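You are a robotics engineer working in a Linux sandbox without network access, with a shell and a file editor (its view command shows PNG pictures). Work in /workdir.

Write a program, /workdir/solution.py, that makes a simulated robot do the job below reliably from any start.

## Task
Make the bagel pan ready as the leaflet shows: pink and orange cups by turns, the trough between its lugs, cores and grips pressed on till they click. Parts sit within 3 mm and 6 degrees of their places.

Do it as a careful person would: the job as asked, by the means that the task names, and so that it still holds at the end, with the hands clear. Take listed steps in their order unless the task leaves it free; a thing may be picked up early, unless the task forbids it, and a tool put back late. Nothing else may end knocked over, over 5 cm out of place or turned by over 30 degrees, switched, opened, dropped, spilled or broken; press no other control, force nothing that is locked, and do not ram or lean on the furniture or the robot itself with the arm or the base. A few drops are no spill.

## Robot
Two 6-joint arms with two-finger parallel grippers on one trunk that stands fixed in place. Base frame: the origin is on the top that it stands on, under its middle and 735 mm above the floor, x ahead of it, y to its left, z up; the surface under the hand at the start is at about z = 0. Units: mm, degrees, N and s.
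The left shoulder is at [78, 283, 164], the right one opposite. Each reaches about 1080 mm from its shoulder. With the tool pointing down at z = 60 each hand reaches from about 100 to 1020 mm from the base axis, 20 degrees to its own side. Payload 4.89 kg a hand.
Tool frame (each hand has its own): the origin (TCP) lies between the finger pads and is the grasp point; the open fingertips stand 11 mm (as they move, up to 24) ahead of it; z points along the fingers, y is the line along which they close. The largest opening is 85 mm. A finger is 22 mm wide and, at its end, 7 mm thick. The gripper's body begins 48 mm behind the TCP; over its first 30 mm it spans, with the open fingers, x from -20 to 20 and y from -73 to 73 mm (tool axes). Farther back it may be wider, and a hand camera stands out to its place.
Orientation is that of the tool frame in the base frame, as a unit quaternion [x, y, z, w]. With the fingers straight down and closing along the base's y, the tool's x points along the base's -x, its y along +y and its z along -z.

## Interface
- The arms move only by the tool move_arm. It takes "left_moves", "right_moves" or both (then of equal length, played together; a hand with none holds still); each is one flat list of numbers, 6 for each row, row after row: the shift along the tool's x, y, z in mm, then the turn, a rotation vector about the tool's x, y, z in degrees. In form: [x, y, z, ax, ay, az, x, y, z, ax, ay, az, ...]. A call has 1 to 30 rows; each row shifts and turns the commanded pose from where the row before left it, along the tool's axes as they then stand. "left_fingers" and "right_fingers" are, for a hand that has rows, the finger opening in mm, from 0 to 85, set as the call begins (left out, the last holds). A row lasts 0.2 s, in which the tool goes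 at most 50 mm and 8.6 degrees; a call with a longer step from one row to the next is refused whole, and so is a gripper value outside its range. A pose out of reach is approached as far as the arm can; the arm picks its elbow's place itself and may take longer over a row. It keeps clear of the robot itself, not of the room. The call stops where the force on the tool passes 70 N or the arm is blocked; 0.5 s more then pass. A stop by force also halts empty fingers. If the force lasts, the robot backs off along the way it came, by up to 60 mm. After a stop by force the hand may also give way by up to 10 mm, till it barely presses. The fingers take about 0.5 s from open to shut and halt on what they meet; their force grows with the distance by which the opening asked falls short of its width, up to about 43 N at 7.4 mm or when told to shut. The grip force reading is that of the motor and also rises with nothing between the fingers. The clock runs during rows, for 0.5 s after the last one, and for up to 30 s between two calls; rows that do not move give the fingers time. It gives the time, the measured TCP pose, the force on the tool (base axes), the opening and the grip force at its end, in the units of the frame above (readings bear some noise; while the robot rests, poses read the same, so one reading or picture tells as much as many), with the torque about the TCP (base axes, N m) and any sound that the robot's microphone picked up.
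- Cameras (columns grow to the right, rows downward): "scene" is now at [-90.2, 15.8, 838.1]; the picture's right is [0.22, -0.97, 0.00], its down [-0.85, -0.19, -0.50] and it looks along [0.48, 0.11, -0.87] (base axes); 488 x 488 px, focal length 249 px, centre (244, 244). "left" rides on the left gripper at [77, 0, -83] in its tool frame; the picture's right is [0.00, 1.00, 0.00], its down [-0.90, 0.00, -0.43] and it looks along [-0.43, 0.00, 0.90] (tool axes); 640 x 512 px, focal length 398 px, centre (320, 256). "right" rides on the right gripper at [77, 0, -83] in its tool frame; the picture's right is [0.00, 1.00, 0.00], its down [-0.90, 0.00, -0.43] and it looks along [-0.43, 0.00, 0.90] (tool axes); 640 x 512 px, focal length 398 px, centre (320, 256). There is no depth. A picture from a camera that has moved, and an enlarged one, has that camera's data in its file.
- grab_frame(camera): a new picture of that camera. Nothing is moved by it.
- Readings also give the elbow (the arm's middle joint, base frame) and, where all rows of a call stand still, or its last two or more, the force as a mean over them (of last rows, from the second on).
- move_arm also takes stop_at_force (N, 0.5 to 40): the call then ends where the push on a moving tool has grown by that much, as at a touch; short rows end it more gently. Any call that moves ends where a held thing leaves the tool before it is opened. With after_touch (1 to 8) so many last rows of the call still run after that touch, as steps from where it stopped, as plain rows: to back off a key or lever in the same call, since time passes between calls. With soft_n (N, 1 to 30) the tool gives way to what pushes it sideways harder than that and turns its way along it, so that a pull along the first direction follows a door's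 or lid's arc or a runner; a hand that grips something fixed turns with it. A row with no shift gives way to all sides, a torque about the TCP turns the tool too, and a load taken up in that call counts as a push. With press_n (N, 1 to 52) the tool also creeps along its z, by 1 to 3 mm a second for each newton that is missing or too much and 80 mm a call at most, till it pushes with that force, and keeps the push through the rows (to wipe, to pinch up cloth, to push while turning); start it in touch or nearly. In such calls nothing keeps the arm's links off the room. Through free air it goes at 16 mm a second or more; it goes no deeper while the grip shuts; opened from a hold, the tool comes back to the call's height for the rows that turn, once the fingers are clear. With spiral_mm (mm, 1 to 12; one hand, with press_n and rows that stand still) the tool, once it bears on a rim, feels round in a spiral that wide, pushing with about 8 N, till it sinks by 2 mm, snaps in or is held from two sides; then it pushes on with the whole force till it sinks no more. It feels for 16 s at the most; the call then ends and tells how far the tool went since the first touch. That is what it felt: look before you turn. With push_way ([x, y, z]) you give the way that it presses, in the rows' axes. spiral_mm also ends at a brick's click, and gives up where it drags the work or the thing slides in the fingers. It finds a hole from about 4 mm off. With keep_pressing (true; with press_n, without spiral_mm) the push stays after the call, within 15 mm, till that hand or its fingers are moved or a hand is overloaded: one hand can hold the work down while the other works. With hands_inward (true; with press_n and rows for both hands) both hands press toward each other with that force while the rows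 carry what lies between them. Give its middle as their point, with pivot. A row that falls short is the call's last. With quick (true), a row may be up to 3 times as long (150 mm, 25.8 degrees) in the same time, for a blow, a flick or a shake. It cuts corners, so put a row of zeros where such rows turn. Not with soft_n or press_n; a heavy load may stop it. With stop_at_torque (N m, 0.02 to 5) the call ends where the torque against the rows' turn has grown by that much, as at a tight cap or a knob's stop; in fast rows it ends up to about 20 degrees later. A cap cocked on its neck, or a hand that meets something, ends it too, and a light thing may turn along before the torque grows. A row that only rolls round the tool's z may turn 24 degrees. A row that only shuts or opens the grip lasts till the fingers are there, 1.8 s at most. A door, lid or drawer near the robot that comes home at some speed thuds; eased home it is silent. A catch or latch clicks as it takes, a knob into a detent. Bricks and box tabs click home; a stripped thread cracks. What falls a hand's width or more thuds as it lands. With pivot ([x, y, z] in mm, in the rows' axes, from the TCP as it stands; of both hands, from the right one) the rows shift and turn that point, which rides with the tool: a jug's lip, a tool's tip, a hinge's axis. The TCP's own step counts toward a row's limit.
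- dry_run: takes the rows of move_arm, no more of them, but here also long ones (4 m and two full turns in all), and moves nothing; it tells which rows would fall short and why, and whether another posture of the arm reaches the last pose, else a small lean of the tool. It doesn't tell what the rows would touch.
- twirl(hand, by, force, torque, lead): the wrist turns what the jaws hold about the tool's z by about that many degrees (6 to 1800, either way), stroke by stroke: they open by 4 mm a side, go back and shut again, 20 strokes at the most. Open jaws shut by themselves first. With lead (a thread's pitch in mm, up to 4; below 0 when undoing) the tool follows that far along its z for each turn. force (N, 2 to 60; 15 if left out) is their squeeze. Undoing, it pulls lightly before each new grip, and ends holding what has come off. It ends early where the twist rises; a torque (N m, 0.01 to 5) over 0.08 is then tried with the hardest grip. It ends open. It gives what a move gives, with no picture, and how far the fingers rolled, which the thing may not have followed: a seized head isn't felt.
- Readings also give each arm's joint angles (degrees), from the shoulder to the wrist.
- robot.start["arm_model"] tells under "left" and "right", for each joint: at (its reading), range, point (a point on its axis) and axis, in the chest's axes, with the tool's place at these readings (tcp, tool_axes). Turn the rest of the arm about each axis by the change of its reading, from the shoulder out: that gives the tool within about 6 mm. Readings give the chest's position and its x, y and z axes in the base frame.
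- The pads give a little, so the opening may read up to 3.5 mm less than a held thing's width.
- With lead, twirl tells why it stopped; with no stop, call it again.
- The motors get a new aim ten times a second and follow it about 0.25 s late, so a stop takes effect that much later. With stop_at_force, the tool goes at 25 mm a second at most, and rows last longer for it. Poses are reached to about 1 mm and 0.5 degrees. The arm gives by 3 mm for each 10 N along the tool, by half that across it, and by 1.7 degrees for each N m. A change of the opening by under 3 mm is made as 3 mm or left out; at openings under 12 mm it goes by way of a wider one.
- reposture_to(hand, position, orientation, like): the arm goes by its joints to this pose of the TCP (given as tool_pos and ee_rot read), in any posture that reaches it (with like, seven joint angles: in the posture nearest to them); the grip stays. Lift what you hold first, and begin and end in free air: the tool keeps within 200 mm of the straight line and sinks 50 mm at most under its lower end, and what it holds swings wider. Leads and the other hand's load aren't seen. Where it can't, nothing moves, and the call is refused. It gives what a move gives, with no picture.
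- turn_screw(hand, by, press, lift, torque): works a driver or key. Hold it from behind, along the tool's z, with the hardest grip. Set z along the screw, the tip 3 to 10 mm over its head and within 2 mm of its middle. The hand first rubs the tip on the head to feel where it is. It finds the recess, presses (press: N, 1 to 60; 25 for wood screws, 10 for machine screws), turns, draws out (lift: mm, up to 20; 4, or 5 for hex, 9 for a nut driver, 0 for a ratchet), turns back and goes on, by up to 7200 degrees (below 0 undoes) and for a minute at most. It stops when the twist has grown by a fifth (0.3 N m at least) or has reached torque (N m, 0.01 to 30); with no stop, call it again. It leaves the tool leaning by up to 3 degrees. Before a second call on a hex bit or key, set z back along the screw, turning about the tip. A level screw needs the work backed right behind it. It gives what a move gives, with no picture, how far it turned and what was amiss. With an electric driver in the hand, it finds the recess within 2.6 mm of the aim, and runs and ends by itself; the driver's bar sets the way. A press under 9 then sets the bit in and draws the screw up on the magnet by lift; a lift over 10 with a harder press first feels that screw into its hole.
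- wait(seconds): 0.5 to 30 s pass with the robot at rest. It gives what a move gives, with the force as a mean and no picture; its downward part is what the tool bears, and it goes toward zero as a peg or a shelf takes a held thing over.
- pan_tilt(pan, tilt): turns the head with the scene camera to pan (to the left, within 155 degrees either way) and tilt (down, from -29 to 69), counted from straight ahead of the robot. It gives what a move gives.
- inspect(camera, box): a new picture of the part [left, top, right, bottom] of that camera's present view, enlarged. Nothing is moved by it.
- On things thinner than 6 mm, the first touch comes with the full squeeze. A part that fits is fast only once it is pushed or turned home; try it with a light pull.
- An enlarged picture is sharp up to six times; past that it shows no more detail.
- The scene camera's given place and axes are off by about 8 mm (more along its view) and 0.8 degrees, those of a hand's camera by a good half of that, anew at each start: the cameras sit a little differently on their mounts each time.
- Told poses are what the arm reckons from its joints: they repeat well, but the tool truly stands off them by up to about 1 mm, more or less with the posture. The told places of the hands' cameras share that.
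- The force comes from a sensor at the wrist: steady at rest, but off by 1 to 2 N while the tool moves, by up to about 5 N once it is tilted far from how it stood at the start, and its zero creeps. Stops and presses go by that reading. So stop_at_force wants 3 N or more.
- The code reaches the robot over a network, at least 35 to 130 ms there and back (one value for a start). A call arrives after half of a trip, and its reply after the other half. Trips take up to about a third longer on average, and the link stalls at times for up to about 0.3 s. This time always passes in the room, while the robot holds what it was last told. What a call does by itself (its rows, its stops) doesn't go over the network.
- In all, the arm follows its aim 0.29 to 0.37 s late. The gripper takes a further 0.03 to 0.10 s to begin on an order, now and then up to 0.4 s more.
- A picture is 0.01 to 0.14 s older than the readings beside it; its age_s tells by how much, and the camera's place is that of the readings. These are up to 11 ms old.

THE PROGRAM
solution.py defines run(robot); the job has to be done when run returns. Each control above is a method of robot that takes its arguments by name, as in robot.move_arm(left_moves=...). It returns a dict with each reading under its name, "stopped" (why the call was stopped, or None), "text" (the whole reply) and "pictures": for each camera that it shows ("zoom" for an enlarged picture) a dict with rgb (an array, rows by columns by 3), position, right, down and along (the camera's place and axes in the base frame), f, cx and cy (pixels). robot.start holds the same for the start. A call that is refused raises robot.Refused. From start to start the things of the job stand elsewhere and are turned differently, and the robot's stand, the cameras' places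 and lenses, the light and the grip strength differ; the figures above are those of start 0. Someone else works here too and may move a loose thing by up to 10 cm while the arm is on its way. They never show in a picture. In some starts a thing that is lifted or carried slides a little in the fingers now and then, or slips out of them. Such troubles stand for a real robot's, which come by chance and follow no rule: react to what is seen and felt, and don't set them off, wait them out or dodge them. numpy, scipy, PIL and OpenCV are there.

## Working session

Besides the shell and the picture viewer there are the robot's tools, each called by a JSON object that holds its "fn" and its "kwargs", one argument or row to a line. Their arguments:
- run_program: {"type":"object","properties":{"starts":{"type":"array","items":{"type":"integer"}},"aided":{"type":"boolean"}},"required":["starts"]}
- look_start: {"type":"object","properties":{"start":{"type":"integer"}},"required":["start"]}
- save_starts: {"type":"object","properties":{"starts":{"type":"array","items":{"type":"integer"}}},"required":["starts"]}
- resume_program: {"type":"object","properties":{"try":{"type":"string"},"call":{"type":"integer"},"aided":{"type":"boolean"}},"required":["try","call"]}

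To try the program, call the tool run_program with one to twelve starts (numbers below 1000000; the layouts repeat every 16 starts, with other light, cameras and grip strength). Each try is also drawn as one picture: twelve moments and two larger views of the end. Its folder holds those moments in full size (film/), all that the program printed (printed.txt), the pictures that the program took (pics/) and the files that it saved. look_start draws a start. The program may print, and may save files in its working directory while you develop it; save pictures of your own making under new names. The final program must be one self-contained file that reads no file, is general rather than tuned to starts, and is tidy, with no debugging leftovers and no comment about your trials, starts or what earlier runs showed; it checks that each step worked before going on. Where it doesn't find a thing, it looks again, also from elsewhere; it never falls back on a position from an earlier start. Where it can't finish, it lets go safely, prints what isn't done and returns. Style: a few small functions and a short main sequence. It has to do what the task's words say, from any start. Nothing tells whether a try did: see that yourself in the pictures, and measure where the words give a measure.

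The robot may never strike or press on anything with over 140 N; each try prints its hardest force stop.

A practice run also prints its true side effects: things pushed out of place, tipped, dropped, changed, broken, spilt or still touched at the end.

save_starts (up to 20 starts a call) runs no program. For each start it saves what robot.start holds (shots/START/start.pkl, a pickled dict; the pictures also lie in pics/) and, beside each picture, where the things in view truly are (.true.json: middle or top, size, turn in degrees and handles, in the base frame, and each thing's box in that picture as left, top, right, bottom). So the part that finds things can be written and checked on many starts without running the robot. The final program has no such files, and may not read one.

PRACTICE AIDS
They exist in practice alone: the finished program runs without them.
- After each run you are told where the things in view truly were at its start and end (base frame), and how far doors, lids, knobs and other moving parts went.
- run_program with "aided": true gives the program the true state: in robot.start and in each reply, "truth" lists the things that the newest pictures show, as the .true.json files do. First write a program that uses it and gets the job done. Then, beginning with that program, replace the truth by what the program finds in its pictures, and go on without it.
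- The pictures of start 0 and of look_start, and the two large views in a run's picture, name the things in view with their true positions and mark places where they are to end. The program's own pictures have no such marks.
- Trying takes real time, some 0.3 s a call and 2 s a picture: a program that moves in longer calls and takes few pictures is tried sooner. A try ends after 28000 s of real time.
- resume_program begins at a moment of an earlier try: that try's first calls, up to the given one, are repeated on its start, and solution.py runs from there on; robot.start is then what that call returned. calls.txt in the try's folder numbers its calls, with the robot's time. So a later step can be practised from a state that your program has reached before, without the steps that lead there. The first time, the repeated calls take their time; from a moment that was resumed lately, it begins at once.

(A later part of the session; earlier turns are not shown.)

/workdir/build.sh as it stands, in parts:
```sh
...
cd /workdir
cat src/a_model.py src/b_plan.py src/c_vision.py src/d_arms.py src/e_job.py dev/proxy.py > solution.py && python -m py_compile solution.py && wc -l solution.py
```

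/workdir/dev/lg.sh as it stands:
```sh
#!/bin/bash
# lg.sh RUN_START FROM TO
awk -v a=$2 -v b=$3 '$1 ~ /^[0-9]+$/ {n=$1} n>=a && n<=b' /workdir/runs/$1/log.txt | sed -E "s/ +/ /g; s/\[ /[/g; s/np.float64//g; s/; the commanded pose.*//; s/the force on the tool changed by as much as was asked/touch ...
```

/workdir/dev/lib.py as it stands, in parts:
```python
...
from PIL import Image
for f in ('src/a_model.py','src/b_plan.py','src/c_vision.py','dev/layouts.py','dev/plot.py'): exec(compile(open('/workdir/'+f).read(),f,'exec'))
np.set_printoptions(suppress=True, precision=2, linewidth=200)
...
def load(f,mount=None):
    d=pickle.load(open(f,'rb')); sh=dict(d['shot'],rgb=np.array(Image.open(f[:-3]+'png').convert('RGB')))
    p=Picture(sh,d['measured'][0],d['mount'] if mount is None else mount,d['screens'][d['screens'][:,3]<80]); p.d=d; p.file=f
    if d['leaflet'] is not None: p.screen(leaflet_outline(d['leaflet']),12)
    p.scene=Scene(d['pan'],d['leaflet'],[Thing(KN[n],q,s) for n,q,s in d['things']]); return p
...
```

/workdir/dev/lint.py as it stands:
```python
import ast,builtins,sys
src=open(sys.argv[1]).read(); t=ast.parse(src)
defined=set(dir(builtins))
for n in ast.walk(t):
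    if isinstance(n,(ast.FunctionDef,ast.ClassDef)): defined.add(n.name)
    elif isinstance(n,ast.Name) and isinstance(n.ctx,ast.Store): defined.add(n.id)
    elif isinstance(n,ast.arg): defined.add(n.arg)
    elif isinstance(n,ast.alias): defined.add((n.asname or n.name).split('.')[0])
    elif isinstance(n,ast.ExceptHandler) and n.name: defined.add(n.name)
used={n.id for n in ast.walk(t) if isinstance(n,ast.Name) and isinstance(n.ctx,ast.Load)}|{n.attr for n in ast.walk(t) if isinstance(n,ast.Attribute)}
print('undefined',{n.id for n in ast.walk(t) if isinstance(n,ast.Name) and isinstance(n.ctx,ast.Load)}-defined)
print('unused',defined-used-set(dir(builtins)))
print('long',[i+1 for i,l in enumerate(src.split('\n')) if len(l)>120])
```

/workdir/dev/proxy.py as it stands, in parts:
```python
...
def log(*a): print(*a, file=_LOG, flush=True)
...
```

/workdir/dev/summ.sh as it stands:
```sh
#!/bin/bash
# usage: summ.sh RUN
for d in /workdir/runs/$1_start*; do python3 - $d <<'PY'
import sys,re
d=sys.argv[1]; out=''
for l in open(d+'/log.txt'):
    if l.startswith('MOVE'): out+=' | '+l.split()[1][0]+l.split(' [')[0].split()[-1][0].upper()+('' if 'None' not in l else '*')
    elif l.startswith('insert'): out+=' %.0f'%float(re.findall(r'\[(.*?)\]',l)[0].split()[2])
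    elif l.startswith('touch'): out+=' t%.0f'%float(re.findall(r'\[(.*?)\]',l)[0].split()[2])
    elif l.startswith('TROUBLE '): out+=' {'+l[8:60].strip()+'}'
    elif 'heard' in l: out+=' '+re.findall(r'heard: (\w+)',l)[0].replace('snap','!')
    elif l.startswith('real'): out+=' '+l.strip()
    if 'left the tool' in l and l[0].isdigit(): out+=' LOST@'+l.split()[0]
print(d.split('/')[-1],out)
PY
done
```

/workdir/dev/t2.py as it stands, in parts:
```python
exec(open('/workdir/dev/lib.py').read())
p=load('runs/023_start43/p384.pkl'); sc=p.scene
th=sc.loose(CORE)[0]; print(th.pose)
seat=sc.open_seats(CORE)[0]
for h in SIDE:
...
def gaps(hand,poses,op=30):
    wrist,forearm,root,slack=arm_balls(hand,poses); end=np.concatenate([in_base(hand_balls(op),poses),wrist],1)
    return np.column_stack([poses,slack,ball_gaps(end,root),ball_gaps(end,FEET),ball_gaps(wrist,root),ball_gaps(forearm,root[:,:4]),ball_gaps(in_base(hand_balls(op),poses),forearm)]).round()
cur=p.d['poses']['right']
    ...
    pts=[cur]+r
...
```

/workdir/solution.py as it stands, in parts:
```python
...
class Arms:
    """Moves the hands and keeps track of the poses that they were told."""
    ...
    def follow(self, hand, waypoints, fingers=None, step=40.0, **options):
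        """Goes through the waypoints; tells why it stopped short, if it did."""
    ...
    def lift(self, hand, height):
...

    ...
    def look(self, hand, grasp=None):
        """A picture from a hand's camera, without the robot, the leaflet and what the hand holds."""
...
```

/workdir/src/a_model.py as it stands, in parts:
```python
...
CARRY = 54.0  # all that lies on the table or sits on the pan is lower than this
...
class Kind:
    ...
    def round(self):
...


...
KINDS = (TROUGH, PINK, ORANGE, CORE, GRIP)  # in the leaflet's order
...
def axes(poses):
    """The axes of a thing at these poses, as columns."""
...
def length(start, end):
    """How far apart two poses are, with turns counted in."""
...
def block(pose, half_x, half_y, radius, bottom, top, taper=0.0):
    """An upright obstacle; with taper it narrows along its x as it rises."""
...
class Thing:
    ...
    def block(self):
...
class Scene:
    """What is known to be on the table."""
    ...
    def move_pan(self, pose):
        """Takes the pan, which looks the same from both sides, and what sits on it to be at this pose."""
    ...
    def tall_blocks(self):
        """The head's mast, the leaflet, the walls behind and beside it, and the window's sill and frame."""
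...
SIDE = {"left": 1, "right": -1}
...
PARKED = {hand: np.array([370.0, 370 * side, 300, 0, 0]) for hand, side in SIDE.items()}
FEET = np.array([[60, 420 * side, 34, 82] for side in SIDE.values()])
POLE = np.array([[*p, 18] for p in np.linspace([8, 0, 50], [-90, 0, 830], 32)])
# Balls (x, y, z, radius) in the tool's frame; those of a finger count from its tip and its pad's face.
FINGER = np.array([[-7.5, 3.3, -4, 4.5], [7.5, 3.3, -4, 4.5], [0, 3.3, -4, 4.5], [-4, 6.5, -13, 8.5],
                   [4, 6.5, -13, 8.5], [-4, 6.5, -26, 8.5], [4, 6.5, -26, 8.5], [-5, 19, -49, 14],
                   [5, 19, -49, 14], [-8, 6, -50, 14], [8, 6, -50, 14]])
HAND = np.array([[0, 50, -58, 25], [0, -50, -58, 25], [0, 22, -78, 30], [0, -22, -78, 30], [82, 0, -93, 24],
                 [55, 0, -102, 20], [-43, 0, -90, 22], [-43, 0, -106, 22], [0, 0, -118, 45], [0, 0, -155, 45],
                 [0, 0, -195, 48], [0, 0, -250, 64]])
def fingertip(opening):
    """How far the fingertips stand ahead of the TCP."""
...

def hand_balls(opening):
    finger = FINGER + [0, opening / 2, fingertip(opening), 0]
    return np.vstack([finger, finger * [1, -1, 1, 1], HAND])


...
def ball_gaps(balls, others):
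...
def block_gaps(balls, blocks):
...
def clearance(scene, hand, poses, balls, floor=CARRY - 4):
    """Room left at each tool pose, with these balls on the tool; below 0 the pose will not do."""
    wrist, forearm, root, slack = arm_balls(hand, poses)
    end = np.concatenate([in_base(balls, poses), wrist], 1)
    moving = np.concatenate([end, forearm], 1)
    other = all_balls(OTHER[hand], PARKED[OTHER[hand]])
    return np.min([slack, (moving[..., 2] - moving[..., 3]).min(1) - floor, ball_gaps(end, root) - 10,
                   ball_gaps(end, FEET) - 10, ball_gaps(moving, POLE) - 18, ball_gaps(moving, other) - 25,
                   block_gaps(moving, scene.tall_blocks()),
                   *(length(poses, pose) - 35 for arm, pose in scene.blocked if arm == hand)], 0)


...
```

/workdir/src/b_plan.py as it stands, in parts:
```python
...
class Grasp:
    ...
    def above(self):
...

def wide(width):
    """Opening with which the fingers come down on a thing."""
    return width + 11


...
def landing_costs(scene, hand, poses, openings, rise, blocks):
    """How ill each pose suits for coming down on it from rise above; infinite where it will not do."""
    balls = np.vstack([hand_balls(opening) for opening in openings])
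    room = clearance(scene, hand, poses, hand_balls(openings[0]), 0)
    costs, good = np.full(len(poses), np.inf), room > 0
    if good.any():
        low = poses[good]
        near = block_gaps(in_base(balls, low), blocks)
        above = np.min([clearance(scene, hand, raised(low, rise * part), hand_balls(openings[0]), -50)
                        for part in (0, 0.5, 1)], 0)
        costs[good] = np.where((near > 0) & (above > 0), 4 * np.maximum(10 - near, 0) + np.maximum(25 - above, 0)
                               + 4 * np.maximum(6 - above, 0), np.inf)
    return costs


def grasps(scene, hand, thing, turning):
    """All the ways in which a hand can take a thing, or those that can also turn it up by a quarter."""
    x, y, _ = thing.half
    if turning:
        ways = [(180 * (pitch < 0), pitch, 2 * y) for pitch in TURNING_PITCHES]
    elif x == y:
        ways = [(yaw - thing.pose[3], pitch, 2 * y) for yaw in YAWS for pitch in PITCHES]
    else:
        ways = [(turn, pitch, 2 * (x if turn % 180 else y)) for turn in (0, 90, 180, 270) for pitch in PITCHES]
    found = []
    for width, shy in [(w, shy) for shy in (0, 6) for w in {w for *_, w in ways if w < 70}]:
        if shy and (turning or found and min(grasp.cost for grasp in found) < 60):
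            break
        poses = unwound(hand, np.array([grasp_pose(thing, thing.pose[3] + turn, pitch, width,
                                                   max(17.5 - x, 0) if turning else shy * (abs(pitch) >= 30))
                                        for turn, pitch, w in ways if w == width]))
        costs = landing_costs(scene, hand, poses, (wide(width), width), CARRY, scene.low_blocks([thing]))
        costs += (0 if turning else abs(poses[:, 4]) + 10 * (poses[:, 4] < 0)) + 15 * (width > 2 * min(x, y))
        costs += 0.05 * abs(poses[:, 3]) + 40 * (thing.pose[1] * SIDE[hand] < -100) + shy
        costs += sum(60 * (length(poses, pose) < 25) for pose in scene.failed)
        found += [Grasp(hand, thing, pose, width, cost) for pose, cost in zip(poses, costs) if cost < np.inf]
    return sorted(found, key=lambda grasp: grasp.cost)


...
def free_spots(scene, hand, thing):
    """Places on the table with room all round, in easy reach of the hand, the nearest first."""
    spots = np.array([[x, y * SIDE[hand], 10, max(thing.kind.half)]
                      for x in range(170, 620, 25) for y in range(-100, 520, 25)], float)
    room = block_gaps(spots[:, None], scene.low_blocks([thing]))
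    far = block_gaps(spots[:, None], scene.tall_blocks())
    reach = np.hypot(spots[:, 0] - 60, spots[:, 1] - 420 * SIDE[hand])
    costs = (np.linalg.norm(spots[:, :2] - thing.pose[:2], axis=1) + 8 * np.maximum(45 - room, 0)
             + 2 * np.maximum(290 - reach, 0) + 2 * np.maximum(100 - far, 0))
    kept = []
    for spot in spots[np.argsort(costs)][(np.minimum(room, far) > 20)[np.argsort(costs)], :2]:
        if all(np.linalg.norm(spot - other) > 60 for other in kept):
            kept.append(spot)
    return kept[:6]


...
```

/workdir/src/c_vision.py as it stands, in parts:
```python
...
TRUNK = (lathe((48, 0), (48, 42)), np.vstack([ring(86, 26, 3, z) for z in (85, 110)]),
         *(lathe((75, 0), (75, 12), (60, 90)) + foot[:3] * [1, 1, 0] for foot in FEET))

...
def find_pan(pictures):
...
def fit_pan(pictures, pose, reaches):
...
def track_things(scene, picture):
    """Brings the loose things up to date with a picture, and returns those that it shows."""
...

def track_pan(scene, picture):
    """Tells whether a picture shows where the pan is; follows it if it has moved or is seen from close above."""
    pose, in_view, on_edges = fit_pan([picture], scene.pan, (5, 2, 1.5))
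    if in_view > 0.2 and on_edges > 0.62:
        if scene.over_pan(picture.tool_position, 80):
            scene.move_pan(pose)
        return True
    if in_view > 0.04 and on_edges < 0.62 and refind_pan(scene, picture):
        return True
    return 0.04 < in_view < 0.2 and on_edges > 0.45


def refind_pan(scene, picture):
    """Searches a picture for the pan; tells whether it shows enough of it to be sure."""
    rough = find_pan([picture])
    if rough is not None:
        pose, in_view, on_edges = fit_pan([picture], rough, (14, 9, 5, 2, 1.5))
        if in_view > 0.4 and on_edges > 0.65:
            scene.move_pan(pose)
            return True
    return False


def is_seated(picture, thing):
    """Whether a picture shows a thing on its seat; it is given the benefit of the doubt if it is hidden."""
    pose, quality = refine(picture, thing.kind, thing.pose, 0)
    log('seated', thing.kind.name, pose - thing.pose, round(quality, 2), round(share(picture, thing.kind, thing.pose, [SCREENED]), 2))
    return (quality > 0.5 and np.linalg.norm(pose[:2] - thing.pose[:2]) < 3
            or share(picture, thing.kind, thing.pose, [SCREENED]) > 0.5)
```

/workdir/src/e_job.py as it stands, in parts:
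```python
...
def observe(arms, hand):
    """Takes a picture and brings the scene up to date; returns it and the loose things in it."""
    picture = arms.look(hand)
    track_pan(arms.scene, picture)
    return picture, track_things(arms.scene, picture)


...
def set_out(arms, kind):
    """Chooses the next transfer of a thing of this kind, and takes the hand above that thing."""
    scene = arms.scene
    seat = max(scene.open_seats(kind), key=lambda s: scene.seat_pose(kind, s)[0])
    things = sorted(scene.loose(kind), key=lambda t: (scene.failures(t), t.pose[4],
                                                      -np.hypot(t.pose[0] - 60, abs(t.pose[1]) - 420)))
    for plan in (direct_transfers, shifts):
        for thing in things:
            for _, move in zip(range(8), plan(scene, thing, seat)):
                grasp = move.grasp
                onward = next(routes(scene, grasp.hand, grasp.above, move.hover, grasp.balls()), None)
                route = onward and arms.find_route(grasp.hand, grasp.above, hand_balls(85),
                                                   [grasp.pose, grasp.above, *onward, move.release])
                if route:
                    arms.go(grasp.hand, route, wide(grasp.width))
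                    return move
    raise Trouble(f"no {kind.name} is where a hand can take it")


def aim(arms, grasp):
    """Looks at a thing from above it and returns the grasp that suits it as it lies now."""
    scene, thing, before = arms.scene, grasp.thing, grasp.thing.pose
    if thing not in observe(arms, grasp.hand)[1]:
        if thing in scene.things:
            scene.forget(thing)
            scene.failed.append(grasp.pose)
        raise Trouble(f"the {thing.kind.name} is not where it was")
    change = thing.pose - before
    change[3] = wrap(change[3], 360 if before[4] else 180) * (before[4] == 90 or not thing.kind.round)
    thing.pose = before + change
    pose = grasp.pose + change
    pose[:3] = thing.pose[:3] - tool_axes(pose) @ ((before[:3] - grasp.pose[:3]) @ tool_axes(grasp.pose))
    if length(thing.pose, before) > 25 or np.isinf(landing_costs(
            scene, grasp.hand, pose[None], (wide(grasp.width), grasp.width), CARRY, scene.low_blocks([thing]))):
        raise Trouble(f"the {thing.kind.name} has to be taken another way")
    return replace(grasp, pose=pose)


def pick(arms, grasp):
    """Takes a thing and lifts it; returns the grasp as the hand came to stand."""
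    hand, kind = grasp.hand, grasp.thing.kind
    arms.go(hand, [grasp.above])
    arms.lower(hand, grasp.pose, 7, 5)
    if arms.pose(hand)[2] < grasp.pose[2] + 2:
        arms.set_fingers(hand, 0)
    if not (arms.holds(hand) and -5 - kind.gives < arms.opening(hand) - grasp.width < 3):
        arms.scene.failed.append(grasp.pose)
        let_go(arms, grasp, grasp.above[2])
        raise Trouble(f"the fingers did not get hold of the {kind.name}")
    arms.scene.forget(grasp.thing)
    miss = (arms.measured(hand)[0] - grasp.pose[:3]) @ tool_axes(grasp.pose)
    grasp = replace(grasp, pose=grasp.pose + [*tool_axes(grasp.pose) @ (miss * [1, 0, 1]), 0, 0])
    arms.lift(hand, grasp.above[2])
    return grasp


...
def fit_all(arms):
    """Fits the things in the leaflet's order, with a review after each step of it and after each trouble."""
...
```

```bash
cd /workdir && python3 - <<'EOF'
s=open('src/a_model.py').read()
s=s.replace('''FEET = np.array([[60, 420 * side, 34, 82] for side in SIDE.values()])
''','''FEET = [block([60, 420 * side, 0, 0], 101, 101, 101, 0, 130) for side in SIDE.values()]  # with the robot's margin
''')
s=s.replace("ball_gaps(end, FEET) - 10,","block_gaps(end, FEET),")
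open('src/a_model.py','w').write(s)

s=open('src/b_plan.py').read()
s=s.replace('''def wide(width):
    """Opening with which the fingers come down on a thing."""
    return width + 11
''','''def cramped(thing):
    """Whether a thing lies so near the foot of an arm that closed fingers are kept from going there."""
    return block_gaps(np.array([[*thing.pose[:3], 0]]), FEET) < 22


def wide(thing, width):
    """Opening with which the fingers come down on a thing; wide open, they stand back and astride the foot."""
    return 85 if cramped(thing) else width + 11
''')
s=s.replace("(wide(width), width), CARRY","(wide(thing, width), width), CARRY")
s=s.replace("balls = np.vstack([hand_balls(opening) for opening in openings])","balls = np.vstack([hand_balls(opening) for opening in np.linspace(*openings, 2 + 3 * (openings[0] == 85))])")
s=s.replace("far = block_gaps(spots[:, None], scene.tall_blocks())","far = block_gaps(spots[:, None], scene.tall_blocks() + FEET)")
open('src/b_plan.py','w').write(s)

s=open('src/c_vision.py').read()
s=s.replace("+ foot[:3] * [1, 1, 0] for foot in FEET))","+ [*foot[:2], 0] for foot in FEET))")
a=s.index('def track_pan('); b=s.index('def is_seated')
s=s[:a]+'''def track_pan(scene, picture):
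    """Tells whether a picture from close above shows the pan about where it was, and follows it if it shows much."""
    pose, in_view, on_edges = fit_pan([picture], scene.pan, (5, 2, 1.5))
    seen = in_view > 0.04 and on_edges > (0.62 if in_view > 0.2 else 0.45) and length(pose, scene.pan) < 5
    if seen and in_view > 0.2:
        scene.move_pan(pose)
    return seen


def refind_pan(scene, picture):
    """Searches a picture for the pan; tells whether it shows enough of it to be sure."""
    rough = find_pan([picture])
    if rough is not None:
        pose, in_view, on_edges = fit_pan([picture], rough, (14, 9, 5, 2, 1.5))
        log('refind', pose, round(in_view, 2), round(on_edges, 2))
        if in_view > 0.5 and on_edges > 0.65:
            scene.move_pan(pose)
            return True
    return False


'''+s[b:]
open('src/c_vision.py','w').write(s)

s=open('src/e_job.py').read()
s=s.replace('''    """Takes a picture and brings the scene up to date; returns it and the loose things in it."""
    picture = arms.look(hand)
    track_pan(arms.scene, picture)
    return picture, track_things(arms.scene, picture)
''','''    """Brings the loose things up to date with a new picture, and returns those that it shows."""
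    return track_things(arms.scene, arms.look(hand))
''')
s=s.replace("observe(arms, grasp.hand)[1]","observe(arms, grasp.hand)")
s=s.replace("wide(grasp.width))\n","wide(thing, grasp.width))\n").replace("(wide(grasp.width), grasp.width)","(wide(thing, grasp.width), grasp.width)")
s=s.replace('''    arms.lift(hand, grasp.above[2])
    return grasp
''','''    if cramped(grasp.thing):
        arms.follow(hand, [grasp.pose + [*axes(grasp.pose * [1, 1, 1, 1, 0]) @ [25, 0, 5], 0, 0]], step=8.0)
    arms.lift(hand, grasp.above[2])
    return grasp
''')
open('src/e_job.py','w').write(s)
EOF
grep -n "wide(" src/*.py; sed -i 's/ball_gaps(end,FEET)/block_gaps(end,FEET)/' dev/t2.py; python3 dev/t2.py | head -20
cat > dev/x_resume.py <<'EOF'

def run(robot):
    robot.start['pictures'] = {h: robot.grab_frame(camera=h)['pictures'][h] for h in SIDE}
    r = robot.wait(seconds=0.5); r['pictures'] = robot.start['pictures']; robot.start = r
    KN = {k.name: k for k in KINDS}
    scene = Scene(np.array(STATE['pan']), np.array(STATE['leaflet']), [Thing(KN[n], np.array(p), s) for n, p, s in STATE['things']])
    arms = Arms(robot, scene)
    arms.mounts = {h: np.array(m) for h, m in STATE['mounts'].items()}
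    try:
        fit_all(arms)
    except Trouble as trouble:
        print("Not done:", trouble)
EOF
cat > dev/resume.py <<'EOF'
"""resume.py RUNDIR PIC [extra.py]: builds a solution.py that goes on from that picture's state; prints the call number"""
import pickle,sys,glob
d,n=sys.argv[1],int(sys.argv[2]); k=pickle.load(open(f'runs/{d}/p{n:03d}.pkl','rb')); mounts={}
for f in sorted(glob.glob(f'runs/{d}/p[0-9]*.pkl'),key=lambda f:int(f.split('/p')[-1][:-4])):
    q=pickle.load(open(f,'rb')); mounts[q['hand']]=q['mount'].tolist()
st=dict(pan=k['pan'].tolist(),leaflet=k['leaflet'].tolist(),things=[(a,b.tolist(),c) for a,b,c in k['things']],mounts=mounts)
src=''.join(open(f).read() for f in sorted(glob.glob('src/*.py')))
extra=''.join(open(f).read() for f in sys.argv[3:])
open('solution.py','w').write(src+f'\nSTATE={st!r}\n'+open('dev/x_resume.py').read()+extra+open('dev/proxy.py').read())
EOF
python3 dev/resume.py 023_start43 384; python3 dev/lint.py solution.py
```

```text
src/b_plan.py:94:def wide(thing, width):
src/b_plan.py:146:        costs = landing_costs(scene, hand, poses, (wide(thing, width), width), CARRY, scene.low_blocks([thing]))
src/e_job.py:98:                    arms.go(grasp.hand, route, wide(thing, grasp.width))
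src/e_job.py:117:            scene, grasp.hand, pose[None], (wide(thing, grasp.width), grasp.width), CARRY, scene.low_blocks([thing]))):
[ 159.46 -392.91    9.5     2.68   90.  ]
left True []
left False []
right True [([173.0, -392.0, 25.0, 3.0, 60.0], 19.0, 41), ([172.0, -392.0, 26.0, 3.0, 55.0], 19.0, 46)]
right False [([177.0, -392.0, 27.0, 3.0, 50.0], 19.0, 80)]
right [ 177.04 -392.09   26.94    2.68   50.  ] [ 345.  -375.     9.5  -45.    90. ]
[array([ 177.04, -392.09,   80.94,    2.68,   50.  ])]
[[ 144.  -46.   94.    0.   10.  108.  172.  212.  172.  193.    4.]
 [ 148.  -85.   93.    1.   14.  115.  156.  178.  156.  174.    4.]
 [ 151. -123.   91.    1.   19.  110.  141.  146.  142.  159.    4.]
 [ 155. -162.   90.    1.   23.   97.  101.  115.  131.  147.    4.]
 [ 159. -200.   88.    1.   28.   86.   66.   87.  124.  138.    4.]
 [ 162. -238.   87.    2.   32.   79.   40.   63.  119.  132.    4.]
 [ 166. -277.   85.    2.   37.   75.   26.   45.  116.  128.    5.]
 [ 170. -315.   84.    2.   41.   73.   26.   20.  115.  127.    5.]
 [ 173. -354.   82.    2.   46.   74.   27.    1.  116.  128.    6.]
 [ 177. -392.   81.    3.   50.   78.   35.   -7.  119.  131.    6.]]
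right [ 177.04 -392.09   26.94    2.68   50.  ] [ 345.  -375.     9.5   90.    90. ]
[array([ 177.04, -392.09,   80.94,    2.68,   50.  ])]
[[ 144.  -46.   94.    0.   10.  108.  172.  212.  172.  193.    4.]
undefined set()
unused {'map_coordinates', '_', 'least_squares', '__init__', '__getattr__'}
long [752, 839, 908, 1057, 1077, 1292, 1349, 1355, 1369, 1382, 1383, 1390, 1391, 1394]
```

```bash
cd /workdir && python3 - <<'EOF'
s=open('src/e_job.py').read()
s=s.replace('''                grasp = move.grasp
                onward''','''                grasp, opening = move.grasp, wide(thing, move.grasp.width)
                onward''')
s=s.replace("grasp.above, hand_balls(85),\n","grasp.above, hand_balls(85, opening),\n").replace("route, wide(thing, grasp.width))","route, opening)")
open('src/e_job.py','w').write(s)
s=open('src/a_model.py').read()
s=s.replace('''def hand_balls(opening):
    finger = FINGER + [0, opening / 2, fingertip(opening), 0]
    return np.vstack([finger, finger * [1, -1, 1, 1], HAND])''','''def hand_balls(*openings):
    finger = np.vstack([FINGER + [0, opening / 2, fingertip(opening), 0] for opening in openings])
    return np.vstack([finger, finger * [1, -1, 1, 1], HAND])''')
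open('src/a_model.py','w').write(s)
s=open('src/b_plan.py').read()
s=s.replace("np.vstack([hand_balls(opening) for opening in np.linspace(*openings, 2 + 3 * (openings[0] == 85))])","hand_balls(*np.linspace(*openings, 2 + int(openings[0] - openings[1]) // 20))")
open('src/b_plan.py','w').write(s)
EOF
python3 dev/resume.py 023_start43 384
```

```text
(no output)
```

{"fn": "resume_program", "kwargs": {
  "try": "023_start43",
  "call": 384,
  "aided": true
}}

```text
start 43: the program ran to its end; ended at 725 s after 108 calls; force stops 0; side effects: none; picture: runs/025_start43/film.png
truly, at the start (base frame, mm): bagel pan middle [200.0, -46.0, 20.0], turned -90.0 degrees; pink ring cup middle [172.0, 178.0, 12.0], turned -114.0 degrees; orange ring cup middle [259.0, 179.0, 12.0], turned -90.0 degrees; pink ring cup middle [289.0, 284.0, 12.0], turned -97.0 degrees; orange ring cup middle [190.0, 305.0, 12.0], turned -65.0 degrees; pink ring cup middle [365.0, 113.0, 12.0], turned -68.0 degrees; orange ring cup middle [380.0, 325.0, 12.0], turned -70.0 degrees; steam trough middle [298.0, -355.0, 12.0], turned -96.0 degrees; centre core middle [69.0, -202.0, 10.0], turned -94.0 degrees; handle grip middle [415.0, -285.0, 9.0], turned 16.0 degrees; handle grip middle [357.0, -225.0, 13.0], turned -89.0 degrees; leaflet middle [542.0, -5.0, 133.0], turned -89.0 degrees
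truly, at the end (base frame, mm): bagel pan middle [200.0, -46.0, 20.0], turned -90.0 degrees; pink ring cup middle [141.0, -134.0, 16.0], turned -86.0 degrees; orange ring cup middle [259.0, 43.0, 16.0], turned -112.0 degrees; pink ring cup middle [140.0, 42.0, 16.0], turned -115.0 degrees; orange ring cup middle [140.0, -46.0, 16.0], turned -63.0 degrees; pink ring cup middle [260.0, -45.0, 16.0], turned -72.0 degrees; orange ring cup middle [261.0, -133.0, 16.0], turned -81.0 degrees; steam trough middle [200.0, -46.0, 16.0], turned -90.0 degrees; centre core middle [140.0, -46.0, 26.0], turned -75.0 degrees; centre core middle [259.0, 43.0, 26.0], turned -175.0 degrees; centre core middle [260.0, -45.0, 26.0], turned -99.0 degrees; centre core middle [141.0, -134.0, 26.0], turned -105.0 degrees; centre core middle [261.0, -133.0, 26.0], turned -119.0 degrees; handle grip middle [415.0, -285.0, 9.0], turned 16.0 degrees; handle grip middle [357.0, -225.0, 13.0], turned -89.0 degrees; leaflet middle [542.0, -5.0, 133.0], turned -89.0 degrees
Not done: no core is where a hand can take it
```

```bash
cd /workdir && dev/summ.sh 025; dev/lg.sh 025_start43 0 30 200
```

```text
025_start43  | cR* | cR* {no core is where a hand can take it} {no core is where a hand can take it} {no core is where a hand can take it} {no core is where a hand can take it} {no core is where a hand can take it} real 296 cpu 95
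5 t551.3 right n14 {f: 85.0} [444.8, -398.3, 242.8] F [0.1, -2.2, 0.5] w 85.3 0.1
6 look right [444.8 -398.3 242.8 0.58 9.87] handle grip [415.0, -285.0, 9.0] yaw 16.0 tilt 90 rel [-11.83 113.86 235.12]
8 t555.2 right n13 {f: 85.0} [61.1, -154.8, 229.5] F [0.3, -3.4, 1.8] w 85.3 0.0
9 look right [61.1 -154.8 229.5 74.66 25.07] centre core [141.0, -134.0, 26.0] yaw -105.0 tilt 0 rel [-123.5 -71.86 166.78]
11 t558.6 right n11 {f: 85.0} [295.2, -249.7, 229.5] F [-1.7, -4.0, 0.6] w 85.3 0.2
12 look right [295.54 -249.91 229.51 -0.01 25.05] handle grip [357.0, -225.0, 13.0] yaw -89.0 tilt 0 rel [-148.06 24.3 169.68]
14 t563.9 right n19 {f: 85.0} [506.1, -303.1, 229.8] F [0.2, 1.1, 0.6] w 85.3 0.1
15 look right [506.37 -303.39 229.6 -135.03 24.99] handle grip [415.0, -285.0, 9.0] yaw 16.0 tilt 90 rel [-140.08 -77.42 178.23]
17 t569.1 right n20 {f: 85.0} [306.5, -519.4, 230.0] F [-1.3, -4.3, 1.2] w 85.3 0.1
18 look right [305.93 -519.82 229.66 -0.03 24.91] centre core [160.0, -393.0, 10.0] yaw 3.0 tilt 90 rel [41.37 126.21 261.15]
20 t573.0 right n14 {f: 85.0} [72.3, -90.8, 230.0] F [-1.1, -5.1, 1.7] w 85.3 0.0
21 look right [72.87 -90.53 229.66 15.03 25.02] centre core [141.0, -134.0, 26.0] yaw -105.0 tilt 0 rel [-136.39 -58.99 161.61]
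23 t576.4 right n11 {f: 85.0} [433.8, -76.5, 229.8] F [-0.8, -4.2, 1.7] w 85.3 0.0
24 look right [433.6 -76.49 229.6 44.97 24.99] centre core [260.0, -45.0, 26.0] yaw -99.0 tilt 0 rel [5.28 144.76 227.48]
26 t583.2 right n26 {f: 85.0} [506.9, -573.0, 229.9] F [0.0, 1.7, -0.1] w 85.3 0.0
27 look right [506.61 -573.36 229.63 -134.92 25.02] handle grip [415.0, -285.0, 9.0] yaw 16.0 tilt 90 rel [33.48 -268.75 258.54]
29 t590.6 right n30 {f: 85.0} [120.9, 16.4, 230.0] F [1.0, -3.3, 1.6] w 85.3 0.1
30 t591.5 right n1 {f: 85.0} [121.0, 16.3, 230.1] F [0.7, -3.3, 1.5] w 85.3 0.1
```

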